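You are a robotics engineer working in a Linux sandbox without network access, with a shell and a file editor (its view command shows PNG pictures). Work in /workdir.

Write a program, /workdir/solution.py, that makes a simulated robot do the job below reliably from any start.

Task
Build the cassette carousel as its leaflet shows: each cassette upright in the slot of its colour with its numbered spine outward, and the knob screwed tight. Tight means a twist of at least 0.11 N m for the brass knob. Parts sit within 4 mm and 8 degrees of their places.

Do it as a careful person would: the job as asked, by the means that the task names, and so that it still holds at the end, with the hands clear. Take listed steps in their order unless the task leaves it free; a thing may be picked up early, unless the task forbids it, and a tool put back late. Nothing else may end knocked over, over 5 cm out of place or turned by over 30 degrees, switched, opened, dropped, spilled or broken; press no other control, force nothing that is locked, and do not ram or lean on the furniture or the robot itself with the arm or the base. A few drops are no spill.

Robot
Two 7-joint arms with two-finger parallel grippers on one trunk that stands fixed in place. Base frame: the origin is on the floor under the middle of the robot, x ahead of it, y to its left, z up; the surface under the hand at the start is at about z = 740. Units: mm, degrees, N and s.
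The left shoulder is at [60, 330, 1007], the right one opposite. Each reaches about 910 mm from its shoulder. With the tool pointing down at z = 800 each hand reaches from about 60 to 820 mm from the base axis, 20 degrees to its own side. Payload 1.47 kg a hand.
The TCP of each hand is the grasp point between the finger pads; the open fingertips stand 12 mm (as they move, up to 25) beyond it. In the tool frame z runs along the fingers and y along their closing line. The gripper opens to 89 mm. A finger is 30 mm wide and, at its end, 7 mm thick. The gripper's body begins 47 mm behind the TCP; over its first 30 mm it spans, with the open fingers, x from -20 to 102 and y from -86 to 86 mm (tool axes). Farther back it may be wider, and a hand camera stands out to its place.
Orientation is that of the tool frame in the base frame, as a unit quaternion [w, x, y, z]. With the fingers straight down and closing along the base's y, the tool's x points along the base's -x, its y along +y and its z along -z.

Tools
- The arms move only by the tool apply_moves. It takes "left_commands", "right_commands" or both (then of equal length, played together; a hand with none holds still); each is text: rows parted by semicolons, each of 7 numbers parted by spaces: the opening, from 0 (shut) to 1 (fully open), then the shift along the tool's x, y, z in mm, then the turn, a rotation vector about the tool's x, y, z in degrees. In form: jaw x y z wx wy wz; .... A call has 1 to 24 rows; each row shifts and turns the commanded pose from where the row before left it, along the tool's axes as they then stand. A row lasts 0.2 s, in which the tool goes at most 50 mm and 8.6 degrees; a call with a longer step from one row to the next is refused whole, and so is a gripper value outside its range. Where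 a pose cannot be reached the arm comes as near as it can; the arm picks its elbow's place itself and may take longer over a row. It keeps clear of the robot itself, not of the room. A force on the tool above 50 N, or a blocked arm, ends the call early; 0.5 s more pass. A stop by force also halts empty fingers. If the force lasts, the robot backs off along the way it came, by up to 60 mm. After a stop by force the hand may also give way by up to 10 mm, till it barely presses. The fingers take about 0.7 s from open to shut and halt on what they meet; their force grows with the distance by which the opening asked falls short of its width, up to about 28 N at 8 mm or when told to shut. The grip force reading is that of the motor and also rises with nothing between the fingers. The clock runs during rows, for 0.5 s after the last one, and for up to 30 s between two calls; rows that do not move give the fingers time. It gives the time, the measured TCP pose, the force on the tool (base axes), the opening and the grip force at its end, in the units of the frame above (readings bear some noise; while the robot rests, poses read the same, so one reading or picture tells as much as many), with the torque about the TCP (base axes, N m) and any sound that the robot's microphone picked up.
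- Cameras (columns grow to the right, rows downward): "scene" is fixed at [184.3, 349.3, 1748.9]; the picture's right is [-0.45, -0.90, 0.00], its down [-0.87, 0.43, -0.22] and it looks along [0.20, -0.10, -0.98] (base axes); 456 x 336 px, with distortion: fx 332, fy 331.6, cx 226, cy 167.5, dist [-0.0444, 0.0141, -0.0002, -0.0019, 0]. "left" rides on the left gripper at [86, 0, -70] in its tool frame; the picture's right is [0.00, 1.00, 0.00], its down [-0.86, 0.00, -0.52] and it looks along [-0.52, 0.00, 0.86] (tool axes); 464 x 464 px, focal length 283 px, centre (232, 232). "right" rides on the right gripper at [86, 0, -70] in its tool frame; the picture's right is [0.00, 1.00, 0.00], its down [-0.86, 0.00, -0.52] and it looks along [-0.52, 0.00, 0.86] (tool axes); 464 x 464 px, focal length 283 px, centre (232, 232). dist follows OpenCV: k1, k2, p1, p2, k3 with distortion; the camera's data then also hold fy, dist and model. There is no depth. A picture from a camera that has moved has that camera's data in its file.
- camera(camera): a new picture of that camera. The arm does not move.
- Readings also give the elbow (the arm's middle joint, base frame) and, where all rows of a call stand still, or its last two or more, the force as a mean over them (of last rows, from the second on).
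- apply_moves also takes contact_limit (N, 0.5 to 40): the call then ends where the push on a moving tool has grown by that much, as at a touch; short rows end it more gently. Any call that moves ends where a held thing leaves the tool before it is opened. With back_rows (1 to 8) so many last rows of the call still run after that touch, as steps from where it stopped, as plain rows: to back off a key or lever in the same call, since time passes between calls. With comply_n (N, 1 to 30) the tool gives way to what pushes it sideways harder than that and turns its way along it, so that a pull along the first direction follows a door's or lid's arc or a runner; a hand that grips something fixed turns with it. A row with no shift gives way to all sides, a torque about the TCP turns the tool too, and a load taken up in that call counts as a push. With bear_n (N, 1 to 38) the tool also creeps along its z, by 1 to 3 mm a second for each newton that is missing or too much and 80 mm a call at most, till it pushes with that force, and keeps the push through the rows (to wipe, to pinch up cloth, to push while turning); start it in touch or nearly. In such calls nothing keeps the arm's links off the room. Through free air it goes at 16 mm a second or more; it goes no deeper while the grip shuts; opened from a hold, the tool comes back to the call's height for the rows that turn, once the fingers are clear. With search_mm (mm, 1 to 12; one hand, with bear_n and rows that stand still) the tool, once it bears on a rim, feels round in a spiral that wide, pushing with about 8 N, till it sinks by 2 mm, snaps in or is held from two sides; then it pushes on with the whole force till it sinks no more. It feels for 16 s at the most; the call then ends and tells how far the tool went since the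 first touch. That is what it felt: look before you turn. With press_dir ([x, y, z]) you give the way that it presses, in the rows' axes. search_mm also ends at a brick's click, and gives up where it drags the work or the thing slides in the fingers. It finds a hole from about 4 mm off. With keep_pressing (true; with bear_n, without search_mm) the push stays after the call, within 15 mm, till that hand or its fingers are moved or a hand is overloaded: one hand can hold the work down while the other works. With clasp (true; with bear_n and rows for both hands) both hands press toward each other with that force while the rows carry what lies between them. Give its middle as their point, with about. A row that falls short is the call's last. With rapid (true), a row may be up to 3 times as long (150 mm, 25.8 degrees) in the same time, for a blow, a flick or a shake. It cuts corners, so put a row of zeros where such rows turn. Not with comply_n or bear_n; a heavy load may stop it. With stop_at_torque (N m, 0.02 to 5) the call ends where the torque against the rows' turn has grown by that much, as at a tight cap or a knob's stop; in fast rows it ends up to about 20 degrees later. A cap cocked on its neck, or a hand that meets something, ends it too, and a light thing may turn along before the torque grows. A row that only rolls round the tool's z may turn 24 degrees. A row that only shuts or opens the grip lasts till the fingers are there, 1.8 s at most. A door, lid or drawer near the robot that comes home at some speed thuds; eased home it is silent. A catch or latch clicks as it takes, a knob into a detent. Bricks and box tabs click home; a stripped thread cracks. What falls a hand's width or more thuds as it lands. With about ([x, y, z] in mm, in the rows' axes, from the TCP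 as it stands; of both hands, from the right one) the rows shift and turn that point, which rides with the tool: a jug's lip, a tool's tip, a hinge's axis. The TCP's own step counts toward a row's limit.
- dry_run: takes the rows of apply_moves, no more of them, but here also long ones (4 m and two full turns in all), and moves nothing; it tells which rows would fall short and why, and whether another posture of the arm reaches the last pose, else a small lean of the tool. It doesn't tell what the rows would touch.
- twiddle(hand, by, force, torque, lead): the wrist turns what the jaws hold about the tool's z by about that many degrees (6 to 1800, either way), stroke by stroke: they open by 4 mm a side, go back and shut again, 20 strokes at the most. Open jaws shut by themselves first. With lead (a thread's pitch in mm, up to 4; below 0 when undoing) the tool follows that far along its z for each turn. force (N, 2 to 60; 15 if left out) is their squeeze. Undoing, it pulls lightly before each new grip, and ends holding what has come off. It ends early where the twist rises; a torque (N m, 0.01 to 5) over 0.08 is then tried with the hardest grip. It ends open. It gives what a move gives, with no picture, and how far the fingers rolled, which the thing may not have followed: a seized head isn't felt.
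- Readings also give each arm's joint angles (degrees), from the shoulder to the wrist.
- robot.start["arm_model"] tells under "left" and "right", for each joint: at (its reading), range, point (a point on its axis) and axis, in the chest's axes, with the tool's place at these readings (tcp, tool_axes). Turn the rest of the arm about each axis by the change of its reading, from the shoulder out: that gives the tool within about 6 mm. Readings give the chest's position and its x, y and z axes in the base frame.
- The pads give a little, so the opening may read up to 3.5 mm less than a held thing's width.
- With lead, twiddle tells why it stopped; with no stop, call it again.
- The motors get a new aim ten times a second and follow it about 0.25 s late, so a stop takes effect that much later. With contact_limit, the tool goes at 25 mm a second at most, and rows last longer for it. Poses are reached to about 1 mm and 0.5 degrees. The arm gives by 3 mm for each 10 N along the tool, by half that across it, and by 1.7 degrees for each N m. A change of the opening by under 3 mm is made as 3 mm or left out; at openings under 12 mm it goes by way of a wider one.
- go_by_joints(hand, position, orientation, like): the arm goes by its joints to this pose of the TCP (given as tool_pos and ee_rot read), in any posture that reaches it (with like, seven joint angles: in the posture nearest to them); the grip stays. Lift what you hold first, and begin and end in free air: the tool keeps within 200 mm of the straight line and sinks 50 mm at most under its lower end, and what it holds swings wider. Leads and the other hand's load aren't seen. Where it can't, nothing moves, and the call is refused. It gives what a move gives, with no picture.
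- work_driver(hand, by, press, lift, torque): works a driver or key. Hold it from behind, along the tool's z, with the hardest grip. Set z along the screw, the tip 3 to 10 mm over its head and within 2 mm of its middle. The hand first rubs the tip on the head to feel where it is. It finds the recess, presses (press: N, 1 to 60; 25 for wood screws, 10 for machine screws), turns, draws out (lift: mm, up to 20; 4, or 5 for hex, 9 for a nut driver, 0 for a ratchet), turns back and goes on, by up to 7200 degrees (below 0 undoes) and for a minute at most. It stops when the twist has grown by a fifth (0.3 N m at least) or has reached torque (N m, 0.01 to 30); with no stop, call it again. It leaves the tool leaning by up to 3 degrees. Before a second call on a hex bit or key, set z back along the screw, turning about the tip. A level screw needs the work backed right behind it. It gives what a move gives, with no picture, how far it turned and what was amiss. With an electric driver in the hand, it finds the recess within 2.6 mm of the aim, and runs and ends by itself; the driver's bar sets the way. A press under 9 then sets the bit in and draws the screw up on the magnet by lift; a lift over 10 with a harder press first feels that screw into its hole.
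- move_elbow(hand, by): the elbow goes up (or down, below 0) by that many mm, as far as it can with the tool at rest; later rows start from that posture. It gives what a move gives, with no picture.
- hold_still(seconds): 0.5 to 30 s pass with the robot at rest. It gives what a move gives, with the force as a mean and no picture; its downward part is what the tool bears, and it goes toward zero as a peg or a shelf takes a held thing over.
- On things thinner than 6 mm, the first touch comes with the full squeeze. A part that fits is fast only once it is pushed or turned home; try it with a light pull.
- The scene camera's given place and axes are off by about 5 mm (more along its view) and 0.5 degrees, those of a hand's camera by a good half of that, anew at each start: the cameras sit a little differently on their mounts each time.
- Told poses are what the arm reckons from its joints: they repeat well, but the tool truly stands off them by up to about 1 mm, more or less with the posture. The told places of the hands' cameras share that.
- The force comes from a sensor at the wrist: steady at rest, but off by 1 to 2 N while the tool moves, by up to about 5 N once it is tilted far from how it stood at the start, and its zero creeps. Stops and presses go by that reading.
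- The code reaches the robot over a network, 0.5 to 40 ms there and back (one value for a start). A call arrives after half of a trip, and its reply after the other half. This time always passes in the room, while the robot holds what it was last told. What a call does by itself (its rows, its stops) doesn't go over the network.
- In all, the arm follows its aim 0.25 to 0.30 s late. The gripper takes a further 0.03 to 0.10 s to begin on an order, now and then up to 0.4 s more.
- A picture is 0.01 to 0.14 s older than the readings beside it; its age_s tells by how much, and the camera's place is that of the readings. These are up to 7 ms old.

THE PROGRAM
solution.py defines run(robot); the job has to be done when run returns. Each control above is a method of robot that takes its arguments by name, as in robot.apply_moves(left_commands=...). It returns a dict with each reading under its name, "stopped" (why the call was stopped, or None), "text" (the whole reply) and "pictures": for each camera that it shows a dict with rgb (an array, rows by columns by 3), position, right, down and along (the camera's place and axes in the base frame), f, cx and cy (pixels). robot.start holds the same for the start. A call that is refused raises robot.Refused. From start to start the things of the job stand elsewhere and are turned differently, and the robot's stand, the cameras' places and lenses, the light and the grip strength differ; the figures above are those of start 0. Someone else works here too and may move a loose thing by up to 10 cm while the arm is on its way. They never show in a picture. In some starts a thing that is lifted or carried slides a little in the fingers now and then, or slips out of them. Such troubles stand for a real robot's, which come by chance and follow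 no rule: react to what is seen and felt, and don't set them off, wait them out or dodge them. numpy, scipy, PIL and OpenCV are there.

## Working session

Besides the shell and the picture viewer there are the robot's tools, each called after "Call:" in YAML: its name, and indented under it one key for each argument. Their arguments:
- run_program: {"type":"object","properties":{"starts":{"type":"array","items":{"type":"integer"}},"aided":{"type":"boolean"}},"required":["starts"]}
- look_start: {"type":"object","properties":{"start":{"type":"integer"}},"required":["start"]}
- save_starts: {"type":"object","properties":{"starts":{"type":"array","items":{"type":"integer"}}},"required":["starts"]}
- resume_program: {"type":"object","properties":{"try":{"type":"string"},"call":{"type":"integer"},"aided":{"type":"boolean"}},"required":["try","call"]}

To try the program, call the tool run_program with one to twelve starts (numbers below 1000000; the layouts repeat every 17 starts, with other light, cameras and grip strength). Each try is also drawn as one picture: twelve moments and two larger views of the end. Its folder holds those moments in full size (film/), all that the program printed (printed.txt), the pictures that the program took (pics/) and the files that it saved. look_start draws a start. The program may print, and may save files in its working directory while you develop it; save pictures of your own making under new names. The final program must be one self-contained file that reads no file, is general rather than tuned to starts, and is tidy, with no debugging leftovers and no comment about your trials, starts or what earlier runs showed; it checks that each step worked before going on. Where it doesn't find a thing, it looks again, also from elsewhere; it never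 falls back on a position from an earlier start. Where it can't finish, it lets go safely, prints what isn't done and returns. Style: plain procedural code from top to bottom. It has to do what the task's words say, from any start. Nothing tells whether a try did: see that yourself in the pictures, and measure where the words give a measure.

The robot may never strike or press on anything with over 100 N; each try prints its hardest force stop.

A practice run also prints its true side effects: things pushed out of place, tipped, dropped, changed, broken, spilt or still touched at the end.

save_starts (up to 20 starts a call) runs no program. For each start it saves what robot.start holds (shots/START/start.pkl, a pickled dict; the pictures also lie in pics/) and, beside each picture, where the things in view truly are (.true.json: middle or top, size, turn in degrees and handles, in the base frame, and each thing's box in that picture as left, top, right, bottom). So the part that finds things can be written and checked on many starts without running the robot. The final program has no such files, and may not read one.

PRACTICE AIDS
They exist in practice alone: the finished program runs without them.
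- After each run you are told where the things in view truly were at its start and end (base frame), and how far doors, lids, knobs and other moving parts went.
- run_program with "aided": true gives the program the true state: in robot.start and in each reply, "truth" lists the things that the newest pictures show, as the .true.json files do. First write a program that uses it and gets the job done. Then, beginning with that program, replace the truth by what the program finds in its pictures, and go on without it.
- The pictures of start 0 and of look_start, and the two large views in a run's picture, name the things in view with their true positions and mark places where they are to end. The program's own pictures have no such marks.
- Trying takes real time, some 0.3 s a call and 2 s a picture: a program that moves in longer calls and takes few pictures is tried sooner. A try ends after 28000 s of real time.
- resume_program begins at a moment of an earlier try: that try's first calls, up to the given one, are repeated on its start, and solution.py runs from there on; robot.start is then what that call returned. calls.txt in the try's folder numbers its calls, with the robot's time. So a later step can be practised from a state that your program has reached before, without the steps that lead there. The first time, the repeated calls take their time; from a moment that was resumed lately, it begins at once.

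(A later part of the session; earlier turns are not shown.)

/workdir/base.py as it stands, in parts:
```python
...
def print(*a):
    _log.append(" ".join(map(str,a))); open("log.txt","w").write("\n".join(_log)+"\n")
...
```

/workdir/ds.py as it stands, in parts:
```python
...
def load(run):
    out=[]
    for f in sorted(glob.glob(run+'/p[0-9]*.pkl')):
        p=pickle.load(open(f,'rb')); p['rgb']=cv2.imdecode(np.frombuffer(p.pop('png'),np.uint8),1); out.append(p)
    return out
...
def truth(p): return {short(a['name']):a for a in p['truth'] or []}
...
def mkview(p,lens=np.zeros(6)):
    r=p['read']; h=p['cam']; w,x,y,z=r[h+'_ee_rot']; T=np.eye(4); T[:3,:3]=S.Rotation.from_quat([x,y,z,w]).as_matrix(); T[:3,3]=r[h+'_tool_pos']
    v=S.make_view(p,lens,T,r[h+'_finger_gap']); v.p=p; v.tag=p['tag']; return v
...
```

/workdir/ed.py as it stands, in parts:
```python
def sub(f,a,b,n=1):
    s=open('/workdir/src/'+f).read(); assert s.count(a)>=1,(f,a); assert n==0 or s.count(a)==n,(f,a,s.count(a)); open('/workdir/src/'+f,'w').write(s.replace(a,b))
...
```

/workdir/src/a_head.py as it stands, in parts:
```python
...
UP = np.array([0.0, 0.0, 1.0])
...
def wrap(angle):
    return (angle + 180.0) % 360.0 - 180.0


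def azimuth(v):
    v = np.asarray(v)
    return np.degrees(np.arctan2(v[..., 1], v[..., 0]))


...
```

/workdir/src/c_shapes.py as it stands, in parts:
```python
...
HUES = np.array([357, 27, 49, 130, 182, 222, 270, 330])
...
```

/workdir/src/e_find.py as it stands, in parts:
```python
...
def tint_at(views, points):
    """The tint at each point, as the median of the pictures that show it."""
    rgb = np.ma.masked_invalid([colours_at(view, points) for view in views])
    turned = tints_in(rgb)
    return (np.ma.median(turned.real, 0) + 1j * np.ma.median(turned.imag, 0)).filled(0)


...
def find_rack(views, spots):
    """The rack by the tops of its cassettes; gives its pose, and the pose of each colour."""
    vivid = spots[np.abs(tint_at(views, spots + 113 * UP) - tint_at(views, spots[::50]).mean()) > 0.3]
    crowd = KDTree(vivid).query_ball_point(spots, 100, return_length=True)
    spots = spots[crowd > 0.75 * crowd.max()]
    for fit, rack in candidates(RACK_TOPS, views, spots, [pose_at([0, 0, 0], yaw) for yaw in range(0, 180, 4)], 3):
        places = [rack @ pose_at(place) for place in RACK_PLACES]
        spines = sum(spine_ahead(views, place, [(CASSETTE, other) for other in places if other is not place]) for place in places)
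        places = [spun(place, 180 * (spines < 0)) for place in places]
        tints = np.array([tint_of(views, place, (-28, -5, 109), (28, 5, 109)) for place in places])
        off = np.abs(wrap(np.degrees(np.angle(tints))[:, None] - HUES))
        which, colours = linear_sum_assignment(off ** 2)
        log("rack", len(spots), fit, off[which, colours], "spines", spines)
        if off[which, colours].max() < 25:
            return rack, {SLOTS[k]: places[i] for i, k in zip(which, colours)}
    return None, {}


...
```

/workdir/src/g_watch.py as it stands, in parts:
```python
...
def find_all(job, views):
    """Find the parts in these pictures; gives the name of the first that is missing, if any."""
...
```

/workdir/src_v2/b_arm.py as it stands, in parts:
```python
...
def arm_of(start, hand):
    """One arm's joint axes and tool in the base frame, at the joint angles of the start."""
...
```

```bash
cd /workdir && cat src/i_job.py src/dev_log.py src/dev_drop.py st.sh
```

```text
# ---------------------------------------------------------------- the leaflet's steps

KNOB_TWIST = 0.2               # N m; well over the 0.11 that counts as tight
SMALL_PARTS = ("bearing", "column", "crown", "knob")


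def place_for_foot(job):
    """Where the foot should be carried to be within easy reach with room for the platter; None if it can stay."""
    here = job.poses["foot"][:3, 3]
    spots = np.vstack([here, grid(here[:2] - 160, here[:2] + 160, 5)])
    reach = np.linalg.norm((spots - job.arm.shoulder)[:, :2], axis=1)
    fixed = obstacles(job, ["foot", *job.built, *SMALL_PARTS])
    tall = obstacles(job, ["foot", "platter", *job.built, *SMALL_PARTS])
    tall = tall[tall[:, 6] > TABLE + 30]
    spare = np.min([plan_distance(spots, tall).min(1) - 120, 668 - reach, reach - 330], axis=0)
    log("foot", here, "spare", spare[0], "reach", reach[0])
    if spare[0] > 0 or "platter" in job.built and 320 < reach[0] < 680:
        return None
    ways = here + (spots - here) * np.linspace(0.25, 1, 4)[:, None, None]
    small = np.vstack([fixed, *[prisms_of(SHAPES[name], job.poses[name]) for name in SMALL_PARTS if name not in job.built]])
    worth = np.minimum(spare, 8) - 0.1 * np.linalg.norm(spots - here, axis=1) - 100 * (spots[:, 0] < job.table_edge + 70)
    worth += 3 * np.minimum(plan_distance(ways, fixed).min((0, 2)) - 72, 0) - 4 * (plan_distance(ways, small).min((0, 2)) < 74)
    return spots[np.argmax(worth)] if np.argmax(worth) else None


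def put_foot_down(job):
    lower(job, 20)
    let_go(job)
    job.poses["foot"] = pose_at([*job.poses["foot"][:2, 3], TABLE], azimuth(job.poses["foot"][:3, 0]))


def carry_foot(job, spot):
    """Lift the foot a little by its spindle and stand it on this spot, first clearing small parts out of its way."""
    here = job.poses["foot"][:3, 3]
    way = [*(here + spot)[:2] / 2, azimuth(spot - here), np.linalg.norm(spot - here) / 2, 0, shape_of(job, "foot").radius, TABLE]
    for name in SMALL_PARTS:
        if name not in job.built and plan_distance(placed(job.poses[name], SHAPES[name].corners), np.array([way])).min() < 6:
            return restand(job, name, [way, [*spot[:2], 0, 0, 0, 108, TABLE]])
    stance = plan_grasp(job, "foot", job.poses["foot"], TILTS["foot"])
    if stance is None:
        raise Trouble("the hand can't get at the foot")
    if pick(job, "foot", stance, GRIPS["foot"][0]):
        go(job, holding_at(job, pose_at(spot + 12 * UP), [stance[3]])[0], 5, contact_limit=15)
        put_foot_down(job)
        relocate(job, "foot")


def make_room(job):
    """See that the foot stands well, and that the platter won't come to hide a small part."""
    for _ in range(6):
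        spot = place_for_foot(job)
        if spot is None:
            break
        carry_foot(job, spot)
    for name in () if "platter" in job.built else SMALL_PARTS[1:]:
        near = apart(job.poses[name], job.poses["foot"]) < 180
        if near and plan_grasp(job, name, job.poses[name], [0], [finished_bulk(job)]) is None:
            restand(job, name)


def press_down(job, point, bottom):
    """Push down till a point of the tool is at this height or the push grows too hard; gives the height.

    Under load the arm strays outward, so each step also leans against that.
    """
    rest, start = reading(job, "wrist_force"), placed(measured_pose(job), point)
    outward, leaned = level(bearing_from(job.arm, start)), np.zeros(3)
    for _ in range(70):
        here, force = placed(measured_pose(job), point), reading(job, "wrist_force") - rest
        log("    press", here - start * [1, 1, 0], force)
        if here[2] < bottom or force[2] > (34 if here[2] < bottom + 5 else 43):
            break
        way = 4 if here[2] < TABLE + SEATS["platter"][2, 3] + 6 or force[2] > 34 else 8
        strayed = here - start - np.clip(here - start, -1, 1)
        lean = (0.12 * force - 0.5 * strayed - 0.15 * way * outward * (1 < force[2] < 20)) * [1, 1, 0]
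        leaned = np.zeros(3) if shift(job, lean - way * UP, 4) else leaned + lean
    shift(job, (0.55 * force[2] + 3) * UP - leaned, 8)
    return here[2]


def seat_bearing(job):
    """The bearing is a tight fit: the fingertips press it down, astride the spindle."""
    set_gap(job, 23)
    seated = TABLE + SEATS["platter"][2, 3]
    for tilts, point, top, bottom in (([0], [0, 0, 25.3], STUD_TOP + 6, STUD_TOP - 55),
                                      ([-42, -46], [14, 0, 24.5], STUD_TOP - 45, seated - 3)):
        for _ in range(4):
            axis = job.poses["foot"][:3, 3] * [1, 1, 0]
            options = stances_with(point, axis + max(bottom, seated) * UP, ALL_ROUND, tilts)
            way = choose(job, with_lift(options, STUD_TOP + 25 - bottom), 23, obstacles(job, ["bearing"]))
            if way is None:
                raise Trouble("the hand can't get at the bearing to press it")
            travel(job, way[1])
            if relocate(job, "foot")[0]:
                break
        axis = job.poses["foot"][:3, 3] * [1, 1, 0]
        for height in (STUD_TOP + 12, top):
            go(job, stances_with(point, axis + height * UP, way[0, 3:4], way[0, 4:5])[0], 5, contact_limit=5)
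        height = press_down(job, point, bottom)
        go(job, stances_with(point, axis + (STUD_TOP + 25) * UP, way[0, 3:4], way[0, 4:5])[0], 20)
    if abs(height - seated) > 3:
        raise Trouble("the bearing doesn't go all the way down")
    job.pressed = True


def turn_platter(job, angle):
    """Turn the platter by a slot or a cassette that the open fingers take between them."""
    for _ in range(4):
        foot, ways, gaps = job.poses["foot"], [], []
        for colour in SLOTS:
            width, radius, low = (16.6, 72, 127) if colour in job.built else (23.6, 80, 43)
            outward = azimuth((foot @ SEATS[colour])[:3, 0])
            place = foot[:3, 3] + radius * level(outward) + (low + 4) * UP
            starts = stances_with([0, 0, fingertip(width)], place, [outward, outward + 180], [0, 12, -12])
            ends = swung(starts, foot[:3, 3], angle)
            ways.append(np.stack([starts, raised(starts, 60), swung(starts, foot[:3, 3], angle / 2), ends, raised(ends, 60)], 1))
            gaps.append(width + 5)
        on_carousel = obstacles(job, [name for name in job.poses if name not in job.built])[len(job.fixtures):]
        found = [(way, gap) for gap in sorted(set(gaps)) for way in [choose(
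            job, np.vstack([w for w, g in zip(ways, gaps) if g == gap]), gap, obstacles(job, job.built), beside=on_carousel)]
            if way is not None]
        if not found:
            raise Trouble("the hand can't get at the platter to turn it")
        way, gap = found[0]
        set_gap(job, gap)
        travel(job, way[1])
        if relocate(job, "foot")[0]:
            break
    axis = job.poses["foot"][:3, 3]
    start = swung(way[0], foot[:3, 3], azimuth(job.poses["foot"][:3, 0]) - azimuth(foot[:3, 0]))
    start[:3] += axis - foot[:3, 3]
    go(job, raised(start, 28))
    go(job, start, 4, contact_limit=4)
    follow(job, [swung(start, axis, part) for part in np.linspace(0, angle, int(abs(angle) / 3) + 2)[1:]], contact_limit=10)
    job.poses["foot"] = spun(job.poses["foot"], stance_now(job)[3] - start[3])
    go(job, raised(stance_now(job), 60), 15)
    relocate(job, "foot")


def take(job, name):
    """Take a part so that it can be put in, first turning the platter or standing the part elsewhere if need be."""
    for _ in range(10):
        stance = plan_grasp(job, name, job.poses[name], tilts_for(job, name))
        slot = azimuth((job.poses["foot"] @ SEATS[name])[:3, 0])
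        turn = wrap(bearing_from(job.arm, job.poses["foot"][:3, 3]) + 205 - slot)
        if stance is not None:
            if pick(job, name, stance, GRIPS[name][0]):
                return
        elif name in SLOTS and abs(turn) > 15 and plan_grasp(job, name, job.poses[name], TILTS[name]) is not None:
            turn_platter(job, np.clip(turn, -60, 60))
        else:
            restand(job, name)
    raise Trouble(f"the {name} can't be brought to its place")


def inspect(job):
    """Look at the carousel from above; a part that isn't in its place counts as lost."""
    set_gap(job, FULL_GAP)
    views = look_at(job, job.poses["foot"][:3, 3] + 130 * UP, 290, (-110, 0, 110), tilt=10)
    fit, pose = best_guess(job, "foot", views, 130)
    log("  inspect foot", fit, apart(pose, job.poses["foot"]))
    if fit < 0.4:
        raise Trouble("the carousel isn't where it was")
    job.poses["foot"] = pose
    for name in [name for name in job.built if name in (*SLOTS, "crown", "knob")]:
        seat = pose_of(job, name)
        fit, pose = refine(SHAPES[name], seat, views, [1.5, 1.5, 2, 0, 0, 2 * (name in SLOTS)], blockers=blockers_for(job, name))
        log("  inspect", name, fit, (pose - seat)[:3, 3])
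        if fit < LIKELY or apart(pose, seat) > 4:
            job.built.remove(name)
            job.lost.add(name)
            job.poses[name] = seat
    if job.lost:
        raise Trouble(f"not in its place: {', '.join(job.lost)}")


def screw_down(job):
    """Turn the knob between the fingers till the twist rises, and leave it. Gives how far it turned, or None if it never held."""
    job.held, rolled = None, 0
    for _ in range(5):
        stopped = call(job, "twiddle", hand=job.arm.hand, by=720, force=15, torque=KNOB_TWIST, lead=1.25)
        rolled += abs(job.reply["fingers rolled"])
        log("  twiddle", (measured_pose(job) @ job.grip)[2, 3], stopped, rolled, reading(job, "torque"))
        if stopped:
            break
    job.arm.gap = None
    set_gap(job, open_gap(GRIPS["knob"][0]))
    go(job, raised(stance_now(job), 40), 15)
    return rolled if stopped and "rose to the torque" in stopped else None


def try_knob(job):
    """See that everything is in place, and that the knob holds against a fresh grip."""
    inspect(job)
    gap = open_gap(GRIPS["knob"][0])
    set_gap(job, gap)
    way = choose(job, with_lift(grasps("knob", pose_of(job, "knob"), ALL_ROUND, [0]), 50), gap, obstacles(job), spare=-4)
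    if way is None:
        raise Trouble("the hand can't get at the knob")
    travel(job, way[1])
    if relocate(job, "foot")[0]:
        go(job, grasps("knob", pose_of(job, "knob"), way[0, 3:4], [0])[0], 5, contact_limit=5)
        rolled = screw_down(job)
        if rolled is None:
            raise Trouble("the knob turns without growing tight")
        job.tight = rolled < 180


def fit_part(job, name):
    make_room(job)
    if name == "crown":
        inspect(job)
    if name != "foot":
        take(job, name)
        put_in(job)
    if name == "knob":
        screw_down(job)
    elif name != "foot":
        let_go(job)
    if name == "platter":
        job.poses["foot"] = pose_at(job.poses["foot"][:3, 3], azimuth(job.poses["platter"][:3, 0]))
    job.built.append(name)


def not_done(job):
    steps = [name for name in ORDER if name not in job.built]
    if not job.pressed:
        steps.insert(len({"foot", "bearing"} - set(job.built)), "pressing the bearing")
    return steps + ["tightening the knob"] * (not job.tight)


def empty_hand(job):
    if job.held == "foot":
        put_foot_down(job)
    elif job.held:
        set_down(job)
    withdraw(job)


def build(job):
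    """Take the steps in their order. After any trouble, empty the hand, see how things lie and try the step again."""
    troubles, upset = {}, False
    while not_done(job) and max(troubles.values(), default=0) < 6:
        step = not_done(job)[0]
        try:
            if upset:
                empty_hand(job)
                take_stock(job)
                step, upset = not_done(job)[0], False
            log("==", step, job.reply["time"])
            if step in ORDER:
                fit_part(job, step)
            elif job.pressed:
                try_knob(job)
            else:
                seat_bearing(job)
        except Trouble as trouble:
            print(f"At {step}: {trouble}.")
            log("TROUBLE", trouble)
            troubles[step], upset = troubles.get(step, 0) + 1, True


def finish(job):
    """Leave the hand empty and clear of everything. A part that can't be set on a free spot is lowered where it is."""
    for _ in range(3):
        try:
            return empty_hand(job)
        except Trouble as trouble:
            print(f"While clearing away: {trouble}.")
        with suppress(Trouble):
            if job.held:
                lower(job, stance_now(job)[2] - TABLE)
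                let_go(job)


def park(job):
    """Raise the arm and take it to its own side."""
    now = stance_now(job)
    goal = np.array([440, 400 * job.arm.outboard, TABLE + 360, now[3], 0, 0])
    goal[3] += wrap(bearing_from(job.arm, goal) - bearing_from(job.arm, now))
    follow(job, [raised(now, goal[2] - now[2]), goal], 40)


def run(robot):
    job = SimpleNamespace(robot=robot, reply=robot.start, arm=arm_of(robot.start, "right"), lens=np.zeros(6),
                          poses={}, built=[], lost=set(), fixtures=[], table_edge=0.0, table_tint=0j,
                          held=None, width=0.0, grip=None, pressed=False, tight=False)
    try:
        park(job)
        job.arm = arm_of(robot.start, "left")
        survey(job)
        build(job)
        finish(job)
    except Trouble as trouble:
        print(f"Stopped: {trouble}.")
        log("STOPPED", trouble)
    print(f"Not done: {', '.join(not_done(job))}." if not_done(job) else "The carousel is built and its knob is tight.")
    log("DONE", not_done(job))


import pickle, time
_t0 = time.time()
def log(*a):
    open("log.txt", "a").write(" ".join(np.array2string(np.round(np.asarray(v, float), 2 if np.abs(v).max() < 3 else 1), max_line_width=300, suppress_small=True) if isinstance(v, (np.ndarray, float, np.floating)) else str(v) for v in a) + "\n")
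_n = [0, 0]
def _things(reply):
    t = reply.get('truth'); return t['things'] if isinstance(t, dict) else t
def _short(n): return n.replace('carousel ', '').replace('brass ', '').split()[0]
_cam = {}
def keep(job, picture):
    p = dict(picture); rgb = p.pop('rgb')
    p['png'] = cv2.imencode('.png', rgb)[1].tobytes(); p['tag'] = ''; p['cam'] = job.arm.hand
    p['read'] = {k: v for k, v in job.reply.items() if k not in ('pictures', 'text', 'truth', 'arm_model')}
    p['truth'] = _things(_cam['last']); p['job'] = {k: getattr(job, k) for k in ('lens', 'poses', 'built', 'lost', 'fixtures', 'held', 'width', 'grip', 'table_tint', 'table_edge')}
    pickle.dump(p, open('p%03d.pkl' % _n[0], 'wb'))
    tr = [f"{_short(a['name'])} {a['centre']} y{a['yaw']} t{a['tilt']} z{a['foot_top_z']}" for a in p['truth'] or [] if _short(a['name']) in ((job.held, *job.lost) if job.held or job.lost else ())]
    log('  pic', _n[0], 'call', _n[1], *tr); _n[0] += 1; _n[1] += 1
def trace(job, control, arguments):
    _n[1] += 1
    r = job.reply
    if r['stopped']: log('    !', control, 'call', _n[1], r['stopped'].split('):')[-1][:45], reading(job, 'wrist_force'))
    for line in r['text'].splitlines():
        if 'sound' in line.lower() or 'microphone' in line.lower(): log('    SOUND', line[:150])
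    if r['stopped'] and 'left the tool' in r['stopped']: open('texts.txt', 'a').write(r['text'] + '\n\n')
    open('trace.txt', 'a').write(f"{_n[1]} {r['time']} {time.time() - _t0:.0f} {control} {reading(job, 'tool_pos')} {reading(job, 'wrist_force')} gap {reading(job, 'finger_gap')} J {reading(job, 'joint angles')}\n")
_run = run
def run(robot):
    camera = robot.camera
    def spy(**k):
        _cam['last'] = camera(**k); return _cam['last']
    class R:
        Refused = robot.Refused; start = robot.start; camera = staticmethod(spy)
        def __getattr__(s, n): return getattr(robot, n)
    try: _run(R())
    except Exception:
        import traceback; log(traceback.format_exc()); print(traceback.format_exc()[-600:])

DROPS = set(SLOTS)
_put_in, _restand, _search = put_in, restand, search
_g = []
def put_in(job):
    name = job.held
    if not _g: _g.append(np.random.default_rng(int(abs(job.robot.start['left_tool_pos'][0]) * 10)))
    g = _g[0]
    if name in DROPS:
        DROPS.discard(name)
        now = stance_now(job); h = g.uniform(40, 190)
        go(job, raised(now, h))
        follow(job, [raised(now, h) + [*g.normal(0, 1.5, 2), 0, *g.normal(0, 1.5, 3)]])
        job.held = None; job.poses[name] = measured_pose(job) @ job.grip; job.lost.add(name)
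        set_gap(job, open_gap(job.width))
        log('DROP', name, 'from', job.poses[name][:3, 3])
        raise Trouble('released')
    _put_in(job)
def _skip(job, name, why):
    log('NOTE skip', name, why, middle_of(name, job.poses[name]), lean_of(job.poses[name]))
    pickle.dump({k: v for k, v in vars(job).items() if k not in ('robot', 'reply')} | {'reply': {k: v for k, v in job.reply.items() if k not in ('pictures', 'truth')}}, open(f'skip_{name}.pkl', 'wb'))
    if name in ORDER: ORDER.remove(name)
def restand(job, name, keep_clear=(), depth=0):
    try: _restand(job, name, keep_clear, depth)
    except Trouble as t:
        if "get at" in str(t) and name in SLOTS: _skip(job, name, t)
        raise
_miss = {}
def search(job, name, spots):
    try: _search(job, name, spots)
    except Trouble as t:
        _miss[name] = _miss.get(name, 0) + 1
        if name in SLOTS and _miss[name] > 1: _skip(job, name, t); job.lost.discard(name); del job.poses[name]
        raise
_not_done = not_done
def not_done(job):
    return [s for s in _not_done(job) if s != "tightening the knob" or "knob" in ORDER]
#!/bin/bash
for d in /workdir/runs/$1_start*; do echo "--- $(basename $d) $(tail -1 $d/trace.txt | cut -d' ' -f1-3)"; grep -E "TROUBLE|DROP|STOPPED|seek|Traceback|Error|DONE|NOTE" $d/log.txt | grep -v released | cut -c1-200; grep -E "^  grip" $d/log.txt | awk '$4>1.25*$3+0.05 || $4<0.55' ; grep -E "relocate" $d/log.txt | awk '$3<0.65'; done
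```

```bash
cd /workdir && cat t5.py && cat ds.py && cat mock.py && ls runs | tr '\n' ' '
```

```text
from ds import *
import sys
P=load(sys.argv[1])
for k,p in enumerate(P):
    j=p['job']
    if not j['held'] or 31<k<41: continue
    v=mkview(p,j['lens']); m=S.SHAPES[j['held']]; pose=v.tool@j['grip']
    job=S.SimpleNamespace(**j); job.poses=dict(j['poses']); job.poses[j['held']]=pose; job.held=None
    bl=S.blockers_for(job,j['held'])
    cross=np.abs(S.unit(m.edges[:,1])@j['grip'][1,:3])>.6
    m=S.SimpleNamespace(**{**vars(m),'edges':m.edges[cross]})
    axes=S.pose_at([0,0,0],S.azimuth(v.tool[:3,1])+90)[:3,:3]; pv=S.placed(v.tool,[0,0,12])
    still,_=S.refine(m,pose,[v],[.3,.2,.3,0,.2,0],axes,bl)
    fit,sl=S.refine(m,pose,[v],[.3,.2,5,0,2,0],axes,bl,pivot=pv)
    d=(sl-pose)[:3,3]@axes; t=truth(p)[j['held']]
    c=S.placed(pose,[0,0,m.height/2])
    print(k,j['held'],'%.2f %.2f'%(still,fit),d.round(1),'lean %.1f'%S.lean_of(sl),'true off',((np.array(t['centre'])-c)@axes).round(1),t['tilt'])
import pickle,glob,cv2,numpy as np
def load(run):
    out=[]
    for f in sorted(glob.glob(run+'/p[0-9]*.pkl')):
        p=pickle.load(open(f,'rb')); p['rgb']=cv2.imdecode(np.frombuffer(p.pop('png'),np.uint8),1); out.append(p)
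    return out
def short(n): return n.replace('carousel ','').replace('brass ','').split()[0]
def truth(p): return {short(a['name']):a for a in p['truth'] or []}
def mont(ims,n):
    h=max(i.shape[0] for i in ims);w=max(i.shape[1] for i in ims)
    o=np.zeros((h*((len(ims)+n-1)//n),w*n,3),np.uint8)
    for k,i in enumerate(ims): o[k//n*h:k//n*h+i.shape[0],k%n*w:k%n*w+i.shape[1]]=i
    return o
def show(ims,n,name='m'): cv2.imwrite(f'/workdir/v/{name}.png',mont(ims,n)[:,:,::-1])
def proj(p,X):
    d=np.asarray(X,float)-p['position']; z=d@p['along']; return np.stack([p['cx']+p['f']*(d@p['right'])/z,p['cy']+p['f']*(d@p['down'])/z],-1)-.5
import solution as S
def mkview(p,lens=np.zeros(6)):
    r=p['read']; h=p['cam']; w,x,y,z=r[h+'_ee_rot']; T=np.eye(4); T[:3,:3]=S.Rotation.from_quat([x,y,z,w]).as_matrix(); T[:3,3]=r[h+'_tool_pos']
    v=S.make_view(p,lens,T,r[h+'_finger_gap']); v.p=p; v.tag=p['tag']; return v
def tpose(a):
    n=short(a['name']); yaw=a['yaw']-90
    return S.pose_at([a['centre'][0],a['centre'][1],a['foot_top_z'][0]],yaw)
def draw(v,items,z=2,base=None,blockers=()):
    im=cv2.resize(v.p['rgb'] if base is None else base,None,fx=z,fy=z,interpolation=cv2.INTER_CUBIC)
    for m,pose in items:
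        pts,w=S.outline(m,pose,v,blockers)
        for u in (S.project(v,pts)+.5)*z-.5:
            if abs(u).max()<5000: cv2.circle(im,(int(round(u[0]*16)),int(round(u[1]*16))),14,(0,255,0),-1,cv2.LINE_AA,4)
    return im
import sys,pickle,numpy as np,time,os
import solution as S
from ds import short,tpose
L=pickle.load(open('lay.pkl','rb')); OUT=[]
S.log=lambda *a: OUT.append(' '.join(str(np.round(v,1)) if isinstance(v,(np.ndarray,float,np.floating)) else str(v) for v in a))
S.trace=lambda *a:None
class Robot:
    class Refused(Exception): pass
    def __init__(s,k):
        s.start=pickle.load(open(f'shots/{k}/start.pkl','rb')); s.r=dict(s.start); s.arms={h:S.arm_of(s.start,h) for h in('left','right')}; s.n=0; s.r['stopped']=None; s.r['text']='rose to the torque'
    def put(s,h,T,q):
        x,y,z,w=S.Rotation.from_matrix(T[:3,:3]).as_quat(); s.r[h+'_tool_pos']=T[:3,3].copy(); s.r[h+'_ee_rot']=[w,x,y,z]; s.r[h+'_joint angles']=q; s.n+=1; s.r['time']=s.n; return dict(s.r)
    def job(s,h): return S.SimpleNamespace(reply=s.r,arm=s.arms[h])
    def apply_moves(s,left_commands=None,right_commands=None,**k):
        h='left' if left_commands else 'right'; T=S.measured_pose(s.job(h))
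        for row in (left_commands or right_commands).split(';'):
            v=np.array(row.split(),float); assert np.linalg.norm(v[1:4])<=50 and np.linalg.norm(v[4:])<=8.6,v
            D=np.eye(4); D[:3,3]=v[1:4]; D[:3,:3]=S.Rotation.from_rotvec(v[4:],degrees=True).as_matrix(); T=T@D
        s.r[h+'_finger_gap']=max(v[0]*89,s.width if v[0]==0 else 0); q=np.array(s.r[h+'_joint angles'],float)
        s.put(h,T,q); st=S.stance_now(s.job(h)); q,room=S.postures(s.arms[h],st[None],q[None])
        if room[0]<-6 and h=='left': OUT.append(f'WARN reach {np.round(st)} {np.round(q[0])} {room[0]:.0f}')
        return s.put(h,T,q[0])
    def go_by_joints(s,hand,position,orientation,like):
        T=np.eye(4); T[:3,3]=position; w,x,y,z=orientation; T[:3,:3]=S.Rotation.from_quat([x,y,z,w]).as_matrix(); return s.put(hand,T,np.array(like))
    def twiddle(s,**k): return {**s.r,'stopped':'rose to the torque','fingers rolled':20}
def layout(k,seed):
    d={short(n):a for n,a in L[k].items()}; P={n:tpose(d[n]) for n in S.ORDER if n in d}
    for n,(a,dx,dy) in dict(orange=('teal',0,46),purple=('teal',0,92),green=('teal',0,138),yellow=('teal',104,0),blue=('teal',104,46),red=('teal',104,92)).items(): P[n]=S.pose_at([dx,dy,0])@P[a]
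    rack=S.pose_at(np.mean([P[c][:3,3] for c in S.SLOTS],0)*[1,1,0]+[0,0,740])
    lf={0:(610,151,-3),7:(646,121,2),8:(923,66,3)}.get(k,(rack[0,3]+205,P['foot'][1,3]-10,0))
    return P,rack,S.pose_at([lf[0],lf[1],740],lf[2])
def run(k,seed=0):
    R=Robot(k); OUT.clear()
    def survey(job):
        R.j=job; P,rack,leaf=layout(k,seed); R.edge=rack[0,3]-235; job.poses=P; job.fixtures=S.fixtures(leaf,rack,P['platter'],job.arm.shoulder); job.table_edge=rack[0,3]-234
        if 0<seed<10:
            g=np.random.default_rng(seed*100+k); n=g.choice(['foot','platter','bearing','column','crown','knob'])
            for _ in range(200):
                p=S.pose_at(S.level(g.uniform(0,360))*g.uniform(50,100))@P[n]
                if S.plan_distance(p[:3,3],S.obstacles(job,[n])).min()>S.SHAPES[n].radius+5 and p[0,3]>rack[0,3]-235+S.SHAPES[n].radius*.5: P[n]=p; OUT.append(f'MOVED {n} {np.round(p[:2,3])}'); break
            P['platter']=P['platter']@S.pose_at([0,0,0],g.uniform(0,360))
        st=np.array([450,130,1040,-30,0.,0]); S.swing_to(job,S.postures(job.arm,st[None])[0][0])
    S.survey=survey
    S.look=lambda job:S.SimpleNamespace(tool=S.measured_pose(job))
    def rel(job,name): return True,S.look(job)
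    pk=getattr(S,'_pk',S.pick); S._pk=pk
    def pick(job,name,stance,width): R.width=width; return pk(job,name,stance,width)
    S.pick=pick; S.inspect=lambda job:S.look_at(job,job.poses['foot'][:3,3]+130*S.UP,290,(-110,0,110),tilt=10); S.take_stock=lambda job:None
    def search(job,name,spots):
        p=job.poses[name]; S.set_gap(job,89); OUT.append(f'VIEWS {len(S.look_at(job,spots[0],270,(-120,0,120),tilt=0))}')
        if name in S.EITHER_WAY_UP and S.lean_of(p)>90: p=p@S.pose_at(S.SHAPES[name].height*S.UP,0,180)
        if S.lean_of(p)<(62 if name in('crown','bearing') else 15): p=S.pose_at([*S.middle_of(name,p)[:2],740],S.azimuth(p[:3,0]))
        job.poses[name]=S.pose_at([0,0,740-S.placed(p,S.SHAPES[name].corners)[:,2].min()])@p
    S.search=search
    fp=getattr(S,'_fp',S.fit_part); S._fp=fp
    def fit_part(job,name):
        if name in R.drops:
            R.drops.remove(name); g=R.g; m=S.SHAPES[name]
            for _ in range(300):
                if name in S.SLOTS: o=[S.pose_at([0,0,0],0,0,90),S.pose_at([0,0,0],0,0,90),S.pose_at([0,0,0],0,90),S.pose_at([0,0,0],0,180)][g.integers(4)]
                else: o=S.pose_at([0,0,0],0,g.choice(dict(column=[90],knob=[74,90,180],crown=[180],bearing=[90])[name]))
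                p=S.pose_at([0,0,0],g.uniform(0,360))@o@S.pose_at(-m.height/2*S.UP); c=S.placed(p,m.corners)
                p=S.pose_at([*(job.poses[name][:2,3]+g.normal(0,90,2)),740-c[:,2].min()])@p; c=S.placed(p,m.edges[:,0])
                if S.plan_distance(c,S.obstacles(job,[name])).min()>0 and (seed<20 or S.plan_regrasp(job,name,p,())) and p[0,3]>R.edge+25: break
            job.poses[name]=p; OUT.append(f'DROP {name} {np.round(S.middle_of(name,p))} {S.lean_of(p):.0f}')
        fp(job,name)
    S.fit_part=fit_part; R.g=np.random.default_rng(seed*100+k); R.drops=list(R.g.choice(S.SLOTS,2,replace=False))+[R.g.choice(['column','column','knob','knob','crown','bearing'])] if seed>=10 else []
    S.relocate=rel; S.refine=lambda m,p,*a,**k:(1.,p); S.check_grip=lambda *a:True; S.blockers_for=lambda *a:[]
    def sink(job,seat,entry): S.shift(job,[0,0,seat-S.pose_of(job,job.held)[2,3]],20); OUT.append(f'SEAT {job.held} {np.round(S.stance_now(job))}'); return seat,np.zeros(2)
    def press(job,point,bottom): b=max(bottom,772); S.shift(job,[0,0,b-S.placed(S.measured_pose(job),point)[2]],20); return b
    S.sink=sink; S.press_down=press; R.width=0
    tp=getattr(S,'_tp',S.turn_platter); S._tp=tp
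    def turn(job,a): OUT.append(f'TURN {a:.0f}'); tp(job,a)
    S.turn_platter=turn
    so=sys.stdout; sys.stdout=open(os.devnull,'w'); t=time.time()
    try: S._run(R)
    finally: sys.stdout=so
    least=[float(l.split()[-1]) for l in OUT if 'least' in l]
    print(k,seed,'calls',R.n,f'{time.time()-t:.0f}s','least',min(least,default=0),'via',sum('via 2' in l for l in OUT),list(dict.fromkeys(l for l in OUT if l.startswith(('WARN','STOP','MOVED','TROUBLE'))))[:3],OUT[-1][:22],'turns',[l[5:] for l in OUT if l.startswith('TURN')],
      're',' '.join(l.split()[1][:3]+':'+l.split('[')[1].split(']')[0].split()[4].rstrip('.')+'>'+l.split()[-3]+'/'+l.split()[-5] for l in OUT if 'regrasp' in l)[:170],flush=True)
    return R.j
def top(job,label=''):
    import cv2
    im=np.full((480,420,3),255,np.uint8); ys,xs=np.mgrid[:480,:420]; P=np.dstack([1000-2*xs*1.0,0*xs,0*xs]); P[...,0]=120+2*xs; P[...,1]=660-2*ys
    pr=S.obstacles(job); pr=pr[np.argsort(pr[:,6])]
    for p in pr:
        m=S.plan_distance(P,p[None])[...,0]<0; im[m]=np.clip(220-(p[6]-740)*1.1,40,220)
    r=np.hypot(P[...,0]-60,P[...,1]-330); im[(abs(r-620)<1)|(abs(r-780)<1)]=(0,160,0)
    im[(P[...,0]<job.table_edge)&((xs+ys)%8==0)]=(255,200,150)
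    for n in job.poses:
        if n not in job.built and (S.lean_of(job.poses[n])>3 or n in job.lost):
            c=S.placed(job.poses[n],S.SHAPES[n].corners); px=lambda c:np.int32(np.c_[(c[:,0]-120)/2,(660-c[:,1])/2])
            cv2.polylines(im,[cv2.convexHull(px(c))],True,(0,0,255),2); t=px(S.placed(job.poses[n],[[0,0,S.SHAPES[n].height]]))[0]; cv2.circle(im,tuple(map(int,t)),4,(255,0,0),-1)
    cv2.putText(im,label,(5,470),0,.6,(0,0,200),2); return im
def sheet(ims,n=4,f='v/m.png'):
    import cv2
    ims=ims+[ims[0]*0]*(-len(ims)%n); cv2.imwrite(f,np.vstack([np.hstack(ims[i:i+n]) for i in range(0,len(ims),n)]))
if __name__=='__main__':
    seed=int(sys.argv[1])
    bad=[]
    for k in map(int,sys.argv[2:]) if len(sys.argv)>2 else range(17):
        j=run(k,seed)
        if S.not_done(j): bad.append(top(j,f'{k} {S.not_done(j)[0]}'))
    if bad: sheet(bad[:12],f=f'v/bad{seed}.png')
    if len(sys.argv)==3: open('v/mock.txt','w').write('\n'.join(OUT))
002_start1 003_start7 004_start7 005_start8 006_start7 007_start24 007_start7 008_start24 009_start24 010_start24 011_start24 012_start24 013_start24 014_start24 015_start24 016_start0 016_start24 017_start24 018_start24 019_start24 020_start24 021_start0 021_start8 022_start7 022_start8 023_start7 024_start7 025_start7 026_start1 026_start2 026_start3 027_start10 027_start11 027_start12 027_start13 027_start14 027_start4 027_start5 027_start6 027_start8 027_start9 028_start3 028_start9 
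```

```bash
cd /workdir && cat > t16.py <<'EOF'
from ds import *
import sys,time,glob
OUT=[]
S.log=lambda *a: OUT.append(' '.join(str(np.round(v,2)) if isinstance(v,(np.ndarray,float,np.floating)) else str(v) for v in a))
def loadn(run,n):
    out=[]
    for f in sorted(glob.glob(run+'/p[0-9]*.pkl'))[:n]:
        p=pickle.load(open(f,'rb')); p['rgb']=cv2.imdecode(np.frombuffer(p.pop('png'),np.uint8),1); out.append(p)
    return out
for run in sys.argv[1:]:
    P=loadn(run,9); OUT.clear()
    k=int(run.split('start')[1])%17
    st=pickle.load(open(f'shots/{k}/start.pkl','rb'))
    job=S.SimpleNamespace(arm=S.arm_of(st,'left'),lens=np.zeros(6),poses={},built=[],lost=set(),fixtures=[],table_edge=0.,table_tint=0j,held=None)
    V=[mkview(p) for p in P]
    S.look_round=lambda job,spot:V[6:9]
    t=time.time(); r=S.find_all(job,V[:6])
    T={}
    for p in P: T.update(truth(p))
    e=[]
    if r is None:
        for n in S.ORDER:
            if n in T:
                d=np.linalg.norm(job.poses[n][:2,3]-T[n]['centre'][:2])
                e.append(f"{n[:3]}:{d:.1f}"+(f"/{S.wrap(S.azimuth(job.poses[n][:3,0])-T[n]['yaw']+90):.0f}" if n in S.SLOTS+['platter'] else ''))
    print(run[5:],r,f'{time.time()-t:.0f}s',[l for l in OUT if l.startswith('rack')],' '.join(e),flush=True)
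EOF
export OMP_NUM_THREADS=1; (python3 t16.py runs/026_start* runs/027_start1? > v/o1.txt 2>&1 &) ; python3 t16.py runs/027_start[4-9] runs/028_start* runs/025* > v/o2.txt 2>&1; sleep 20; cat v/o1.txt v/o2.txt | cut -c1-330
```

```text
026_start1 None 19s ['rack 228 1.31 [ 2.49  5.72  0.31  1.12  3.35  0.75  5.33 14.26] spines -2.0'] foo:0.7 bea:0.8 pla:0.9/-0 col:1.1 gre:0.6/-0 yel:0.2/-0 ora:0.4/-0 red:0.3/-0 pin:0.4/-0 pur:0.3/-0 blu:0.2/-0 tea:0.3/-0 cro:0.8 kno:0.5
026_start2 None 20s ['rack 236 1.23 [ 0.16  5.59  7.09  1.92  1.17  1.1   5.51 12.6 ] spines -3.95'] foo:0.4 bea:1.0 pla:1.0/0 col:1.0 gre:0.9/-1 yel:0.9/-1 ora:0.9/0 red:0.9/-0 pin:1.3/0 pur:1.0/-0 blu:1.1/-0 tea:0.9/-0 cro:0.4 kno:0.6
026_start3 None 20s ['rack 249 1.29 [0.44 5.07 0.58 1.62 5.52 0.86 3.46 5.85] spines -3.78'] foo:2.4 bea:2.7 pla:1.1/-1 col:1.6 gre:2.4/-0 yel:1.6/0 ora:1.9/-0 red:1.8/-0 pin:2.3/-0 pur:2.1/-1 blu:1.7/0 tea:1.7/0 cro:1.6 kno:3.5
027_start10 None 23s ['rack 283 1.22 [ 3.57  0.76  2.89  4.57  2.49  3.02  4.97 13.83] spines -1.54'] foo:1.0 bea:0.9 pla:1.0/-0 col:0.5 gre:0.8/0 yel:0.8/0 ora:0.6/-0 red:0.7/-0 pin:0.7/-0 pur:0.8/0 blu:0.6/1 tea:0.5/0 cro:1.3 kno:0.5
027_start11 None 20s ['rack 205 1.43 [0.13 5.47 0.64 0.03 3.89 1.38 2.9  9.62] spines -3.15'] foo:1.0 bea:1.5 pla:1.0/-0 col:1.0 gre:1.0/-0 yel:1.1/0 ora:1.1/-0 red:1.2/-0 pin:1.0/-0 pur:1.1/0 blu:1.1/-0 tea:1.0/0 cro:1.5 kno:1.1
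027_start12 cassettes 10s ['rack 1290 0.27 [ 19.27  64.57  17.35   3.     1.6   20.83 123.73  63.98] spines -0.8', 'rack 1290 0.24 [7.544e+01 4.910e+01 6.785e+01 6.093e+01 1.957e+01 7.000e-02 2.246e+01\n 1.634e+01] spines -0.8', 'rack 1290 0.2 [49.19 75.5  23.15 16.54 19.59  1.14 73.3  62.51] spines -1.2'] 
027_start13 None 20s ['rack 236 1.2 [0.57 9.09 8.44 1.71 7.06 0.86 5.29 5.69] spines -3.15'] foo:1.0 bea:0.9 pla:1.5/-0 col:0.4 gre:1.0/-0 yel:1.1/-0 ora:0.7/-0 red:1.2/0 pin:1.2/-0 pur:0.7/0 blu:1.2/-0 tea:0.9/-0 cro:0.8 kno:0.7
027_start14 knob 20s ['rack 263 0.62 [0.1  3.23 4.3  3.27 3.69 0.22 3.8  6.05] spines -2.27'] 
027_start4 None 20s ['rack 266 1.2 [1.21 5.48 2.83 0.09 4.23 1.4  5.92 9.58] spines -2.84'] foo:0.7 bea:1.8 pla:1.1/0 col:1.7 gre:0.9/0 yel:1.0/-0 ora:0.8/-0 red:1.3/0 pin:1.4/-0 pur:0.6/-0 blu:1.1/0 tea:0.7/-0 cro:1.1 kno:1.0
027_start5 None 19s ['rack 236 1.2 [ 2.41  3.82  0.08  3.08  0.09  0.45  5.69 14.02] spines -1.96'] foo:0.7 bea:1.8 pla:1.8/0 col:1.5 gre:0.7/-1 yel:0.9/-0 ora:0.9/-0 red:1.1/-0 pin:0.9/0 pur:1.0/-0 blu:0.9/-0 tea:0.7/-0 cro:1.5 kno:1.1
027_start6 cassettes 10s ['rack 1046 0.19 [23.59 53.14 22.41 30.    9.88 55.94 17.45 67.53] spines -0.79', 'rack 1046 0.16 [  1.63  14.94   3.    27.    56.44 129.47  69.76  22.59] spines 0.0', 'rack 1046 0.16 [26.95 11.47  3.   27.   74.76 63.26 30.   49.  ] spines 0.04'] 
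027_start8 None 19s ['rack 254 1.36 [ 0.68 12.23  1.01  0.71  3.75  0.84  5.1   7.09] spines -2.37'] foo:1.3 bea:0.7 pla:1.0/0 col:0.4 gre:1.4/0 yel:1.7/0 ora:1.6/0 red:1.7/-0 pin:2.1/-0 pur:1.3/0 blu:1.8/-0 tea:1.5/0 cro:0.6 kno:1.8
027_start9 None 23s ['rack 767 1.18 [ 0.62  1.37  4.31  1.76  2.57  0.26  4.18 12.74] spines -1.83'] foo:1.5 bea:1.2 pla:1.2/0 col:0.9 gre:1.1/-1 yel:1.0/0 ora:1.3/-0 red:1.5/0 pin:0.8/-0 pur:1.1/-1 blu:1.2/0 tea:1.2/-0 cro:1.7 kno:0.4
028_start3 None 20s ['rack 264 1.29 [0.39 5.12 0.14 1.53 5.97 0.77 3.38 5.86] spines -3.75'] foo:2.3 bea:2.8 pla:1.1/-1 col:1.6 gre:2.5/-1 yel:1.6/0 ora:1.9/-0 red:1.8/-0 pin:2.3/-0 pur:2.1/-0 blu:1.7/0 tea:1.6/-0 cro:1.6 kno:3.5
028_start9 cassettes 9s ['rack 812 0.23 [84.5   5.33  1.63 30.   15.28 39.04 37.03 48.06] spines -0.73', 'rack 812 0.19 [ 4.39 15.1  48.64 36.92 70.97 44.89  2.76 88.91] spines -0.4', 'rack 812 0.18 [ 5.87  0.31  3.   27.   86.68 39.76 47.47 30.  ] spines 0.0'] 
025_start7 None 21s ['rack 259 1.2 [0.12 4.08 3.12 0.33 2.88 1.03 4.02 8.5 ] spines -3.0'] foo:0.7 bea:0.7 pla:0.6/0 col:1.2 gre:0.6/-1 yel:1.0/0 ora:0.9/0 red:1.0/-0 pin:0.9/0 pur:1.1/0 blu:1.0/0 tea:1.0/0 cro:0.6 kno:0.8
```

```bash
cd /workdir && python3 - <<'EOF'
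from ed import *
sub('src/e_find.py','''    vivid = spots[np.abs(tint_at(views, spots + 113 * UP) - tint_at(views, spots[::50]).mean()) > 0.3]
    crowd = KDTree(vivid).query_ball_point(spots, 100, return_length=True)
    spots = spots[crowd > 0.75 * crowd.max()]
''','''    tints = tint_at(views, spots + 113 * UP)
    vivid = np.abs(tints - np.median(tints.real) - 1j * np.median(tints.imag)) > 0.25
    nearest = np.abs(wrap(np.angle(tints, deg=True)[:, None] - HUES)).argmin(1)
    variety = sum(np.minimum(KDTree(spots[vivid & (nearest == k)]).query_ball_point(spots, 100, return_length=True), 25) for k in range(8))
    spots = spots[variety >= 0.8 * variety.max()]
''',1)
EOF
./mk.sh dev_log.py; export OMP_NUM_THREADS=1; (python3 t16.py runs/026_start* runs/027_start1? > v/o1.txt 2>&1 &) ; python3 t16.py runs/027_start[4-9] runs/028_start* runs/025* > v/o2.txt 2>&1; sleep 15; cat v/o1.txt v/o2.txt | cut -c1-150; head -30 runs/027_start14/log.txt | cut -c1-200
```

```text
026_start1 None 17s ['rack 228 1.31 [ 2.49  5.72  0.31  1.12  3.35  0.75  5.33 14.26] spines -2.0'] foo:0.7 bea:0.8 pla:0.9/-0 col:1.1 gre:0.6/-0 yel:
026_start2 None 18s ['rack 236 1.23 [ 0.16  5.59  7.09  1.92  1.17  1.1   5.51 12.6 ] spines -3.95'] foo:0.4 bea:1.0 pla:1.0/0 col:1.0 gre:0.9/-1 yel:
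026_start3 None 19s ['rack 249 1.29 [0.44 5.07 0.58 1.62 5.52 0.86 3.46 5.85] spines -3.78'] foo:2.4 bea:2.7 pla:1.1/-1 col:1.6 gre:2.4/-0 yel:1.6/0 o
027_start10 None 21s ['rack 283 1.22 [ 3.57  0.76  2.89  4.57  2.49  3.02  4.97 13.83] spines -1.54'] foo:1.0 bea:0.9 pla:1.0/-0 col:0.5 gre:0.8/0 yel
027_start11 None 19s ['rack 205 1.43 [0.13 5.47 0.64 0.03 3.89 1.38 2.9  9.62] spines -3.15'] foo:1.0 bea:1.5 pla:1.0/-0 col:1.0 gre:1.0/-0 yel:1.1/0 
027_start12 cassettes 10s ['rack 1290 0.27 [ 19.27  64.57  17.35   3.     1.6   20.83 123.73  63.98] spines -0.8', 'rack 1290 0.24 [7.544e+01 4.910e+0
027_start13 None 18s ['rack 236 1.2 [0.57 9.09 8.44 1.71 7.06 0.86 5.29 5.69] spines -3.15'] foo:1.0 bea:0.9 pla:1.5/-0 col:0.4 gre:1.0/-0 yel:1.1/-0 
027_start14 knob 18s ['rack 263 0.62 [0.1  3.23 4.3  3.27 3.69 0.22 3.8  6.05] spines -2.27'] 
027_start4 None 18s ['rack 266 1.2 [1.21 5.48 2.83 0.09 4.23 1.4  5.92 9.58] spines -2.84'] foo:0.7 bea:1.8 pla:1.1/0 col:1.7 gre:0.9/0 yel:1.0/-0 ora
027_start5 None 18s ['rack 236 1.2 [ 2.41  3.82  0.08  3.08  0.09  0.45  5.69 14.02] spines -1.96'] foo:0.7 bea:1.8 pla:1.8/0 col:1.5 gre:0.7/-1 yel:0
027_start6 cassettes 9s ['rack 1046 0.19 [23.59 53.14 22.41 30.    9.88 55.94 17.45 67.53] spines -0.79', 'rack 1046 0.16 [  1.63  14.94   3.    27.  
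027_start8 None 17s ['rack 254 1.36 [ 0.68 12.23  1.01  0.71  3.75  0.84  5.1   7.09] spines -2.37'] foo:1.3 bea:0.7 pla:1.0/0 col:0.4 gre:1.4/0 yel:1
027_start9 None 21s ['rack 767 1.18 [ 0.62  1.37  4.31  1.76  2.57  0.26  4.18 12.74] spines -1.83'] foo:1.5 bea:1.2 pla:1.2/0 col:0.9 gre:1.1/-1 yel:
028_start3 None 19s ['rack 264 1.29 [0.39 5.12 0.14 1.53 5.97 0.77 3.38 5.86] spines -3.75'] foo:2.3 bea:2.8 pla:1.1/-1 col:1.6 gre:2.5/-1 yel:1.6/0 o
028_start9 cassettes 9s ['rack 812 0.23 [84.5   5.33  1.63 30.   15.28 39.04 37.03 48.06] spines -0.73', 'rack 812 0.19 [ 4.39 15.1  48.64 36.92 70.97
025_start7 None 20s ['rack 259 1.2 [0.12 4.08 3.12 0.33 2.88 1.03 4.02 8.5 ] spines -3.0'] foo:0.7 bea:0.7 pla:0.6/0 col:1.2 gre:0.6/-1 yel:1.0/0 ora:
  pic 0 call 5 foot [567.0, 87.0, 831.0] y-10.0 t0 z[740.0, 922.0]
  pic 1 call 8 foot [567.0, 87.0, 831.0] y-10.0 t0 z[740.0, 922.0]
  pic 2 call 11 foot [567.0, 87.0, 831.0] y-10.0 t0 z[740.0, 922.0]
  pic 3 call 14 foot [567.0, 87.0, 831.0] y-10.0 t0 z[740.0, 922.0]
  pic 4 call 17 foot [567.0, 87.0, 831.0] y-10.0 t0 z[740.0, 922.0]
  pic 5 call 20 foot [567.0, 87.0, 831.0] y-10.0 t0 z[740.0, 922.0]
  pic 6 call 24 foot [567.0, 87.0, 831.0] y-10.0 t0 z[740.0, 922.0]
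  pic 7 call 27 foot [567.0, 87.0, 831.0] y-10.0 t0 z[740.0, 922.0]
  pic 8 call 30 foot [567.0, 87.0, 831.0] y-10.0 t0 z[740.0, 922.0]
rack 265 0.61 [0.  3.3 4.3 3.1 3.5 0.1 3.8 6.3] [1.9, 2.1, 1.8, 1.8, 1.5, 1.7, 1.1, 0.6]
leaflet 0.58 [765.7  91.6 740. ] -2.77
crown [(0.94, [407.0, -120.0]), (0.28, [421.0, 147.0]), (0.23, [276.0, 55.0]), (0.15, [549.0, 461.0])]
column [(0.93, [400.0, 224.0]), (0.35, [949.0, -141.0]), (0.34, [877.0, -137.0]), (0.31, [904.0, -139.0])]
bearing [(0.89, [419.0, 148.0]), (0.28, [295.0, 486.0]), (0.27, [297.0, 148.0]), (0.24, [406.0, 370.0])]
knob [(0.48, [406.0, 354.0]), (0.29, [304.0, 221.0]), (0.28, [876.0, -141.0]), (0.26, [304.0, 141.0])]
  pic 9 call 34 foot [567.0, 87.0, 831.0] y-10.0 t0 z[740.0, 922.0]
  pic 10 call 37 foot [567.0, 87.0, 831.0] y-10.0 t0 z[740.0, 922.0]
  pic 11 call 40 foot [567.0, 87.0, 831.0] y-10.0 t0 z[740.0, 922.0]
  pic 12 call 43 foot [567.0, 87.0, 831.0] y-10.0 t0 z[740.0, 922.0]
  pic 13 call 46 foot [567.0, 87.0, 831.0] y-10.0 t0 z[740.0, 922.0]
  pic 14 call 49 foot [567.0, 87.0, 831.0] y-10.0 t0 z[740.0, 922.0]
  pic 15 call 53 foot [567.0, 87.0, 831.0] y-10.0 t0 z[740.0, 922.0]
  pic 16 call 56 foot [567.0, 87.0, 831.0] y-10.0 t0 z[740.0, 922.0]
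  pic 17 call 59 foot [567.0, 87.0, 831.0] y-10.0 t0 z[740.0, 922.0]
rack 245 1.23 [0.1 6.4 5.2 6.6 6.  0.  2.9 3.8] [2.3, 2.5, 2.3, 2.1, 1.5, 1.8, 1.7, 1.6]
leaflet 0.84 [766.9  90.1 740. ] -3.
crown [(1.13, [406.0, -120.0]), (0.25, [243.0, 19.0]), (0.21, [207.0, 246.0]), (0.2, [206.0, -108.0])]
column [(1.29, [400.0, 223.0]), (0.39, [303.0, 40.0]), (0.34, [303.0, -7.0]), (0.27, [941.0, 297.0])]
bearing [(1.14, [420.0, 147.0]), (0.31, [402.0, 355.0]), (0.27, [296.0, 228.0]), (0.17, [213.0, 242.0])]
knob [(0.9, [406.0, 357.0]), (0.29, [303.0, 418.0]), (0.26, [301.0, 38.0]), (0.26, [888.0, 303.0])]Traceback (most recent call last):
  File "<stdin>", line 2, in <module>
  File "/workdir/ed.py", line 2, in sub
    s=open('/workdir/src/'+f).read(); assert s.count(a)>=1,(f,a); assert n==0 or s.count(a)==n,(f,a,s.count(a)); open('/workdir/src/'+f,'w').write(s.replace(a,b))
      ~~~~^^^^^^^^^^^^^^^^^^^
FileNotFoundError: [Errno 2] No such file or directory: '/workdir/src/src/e_find.py'
```

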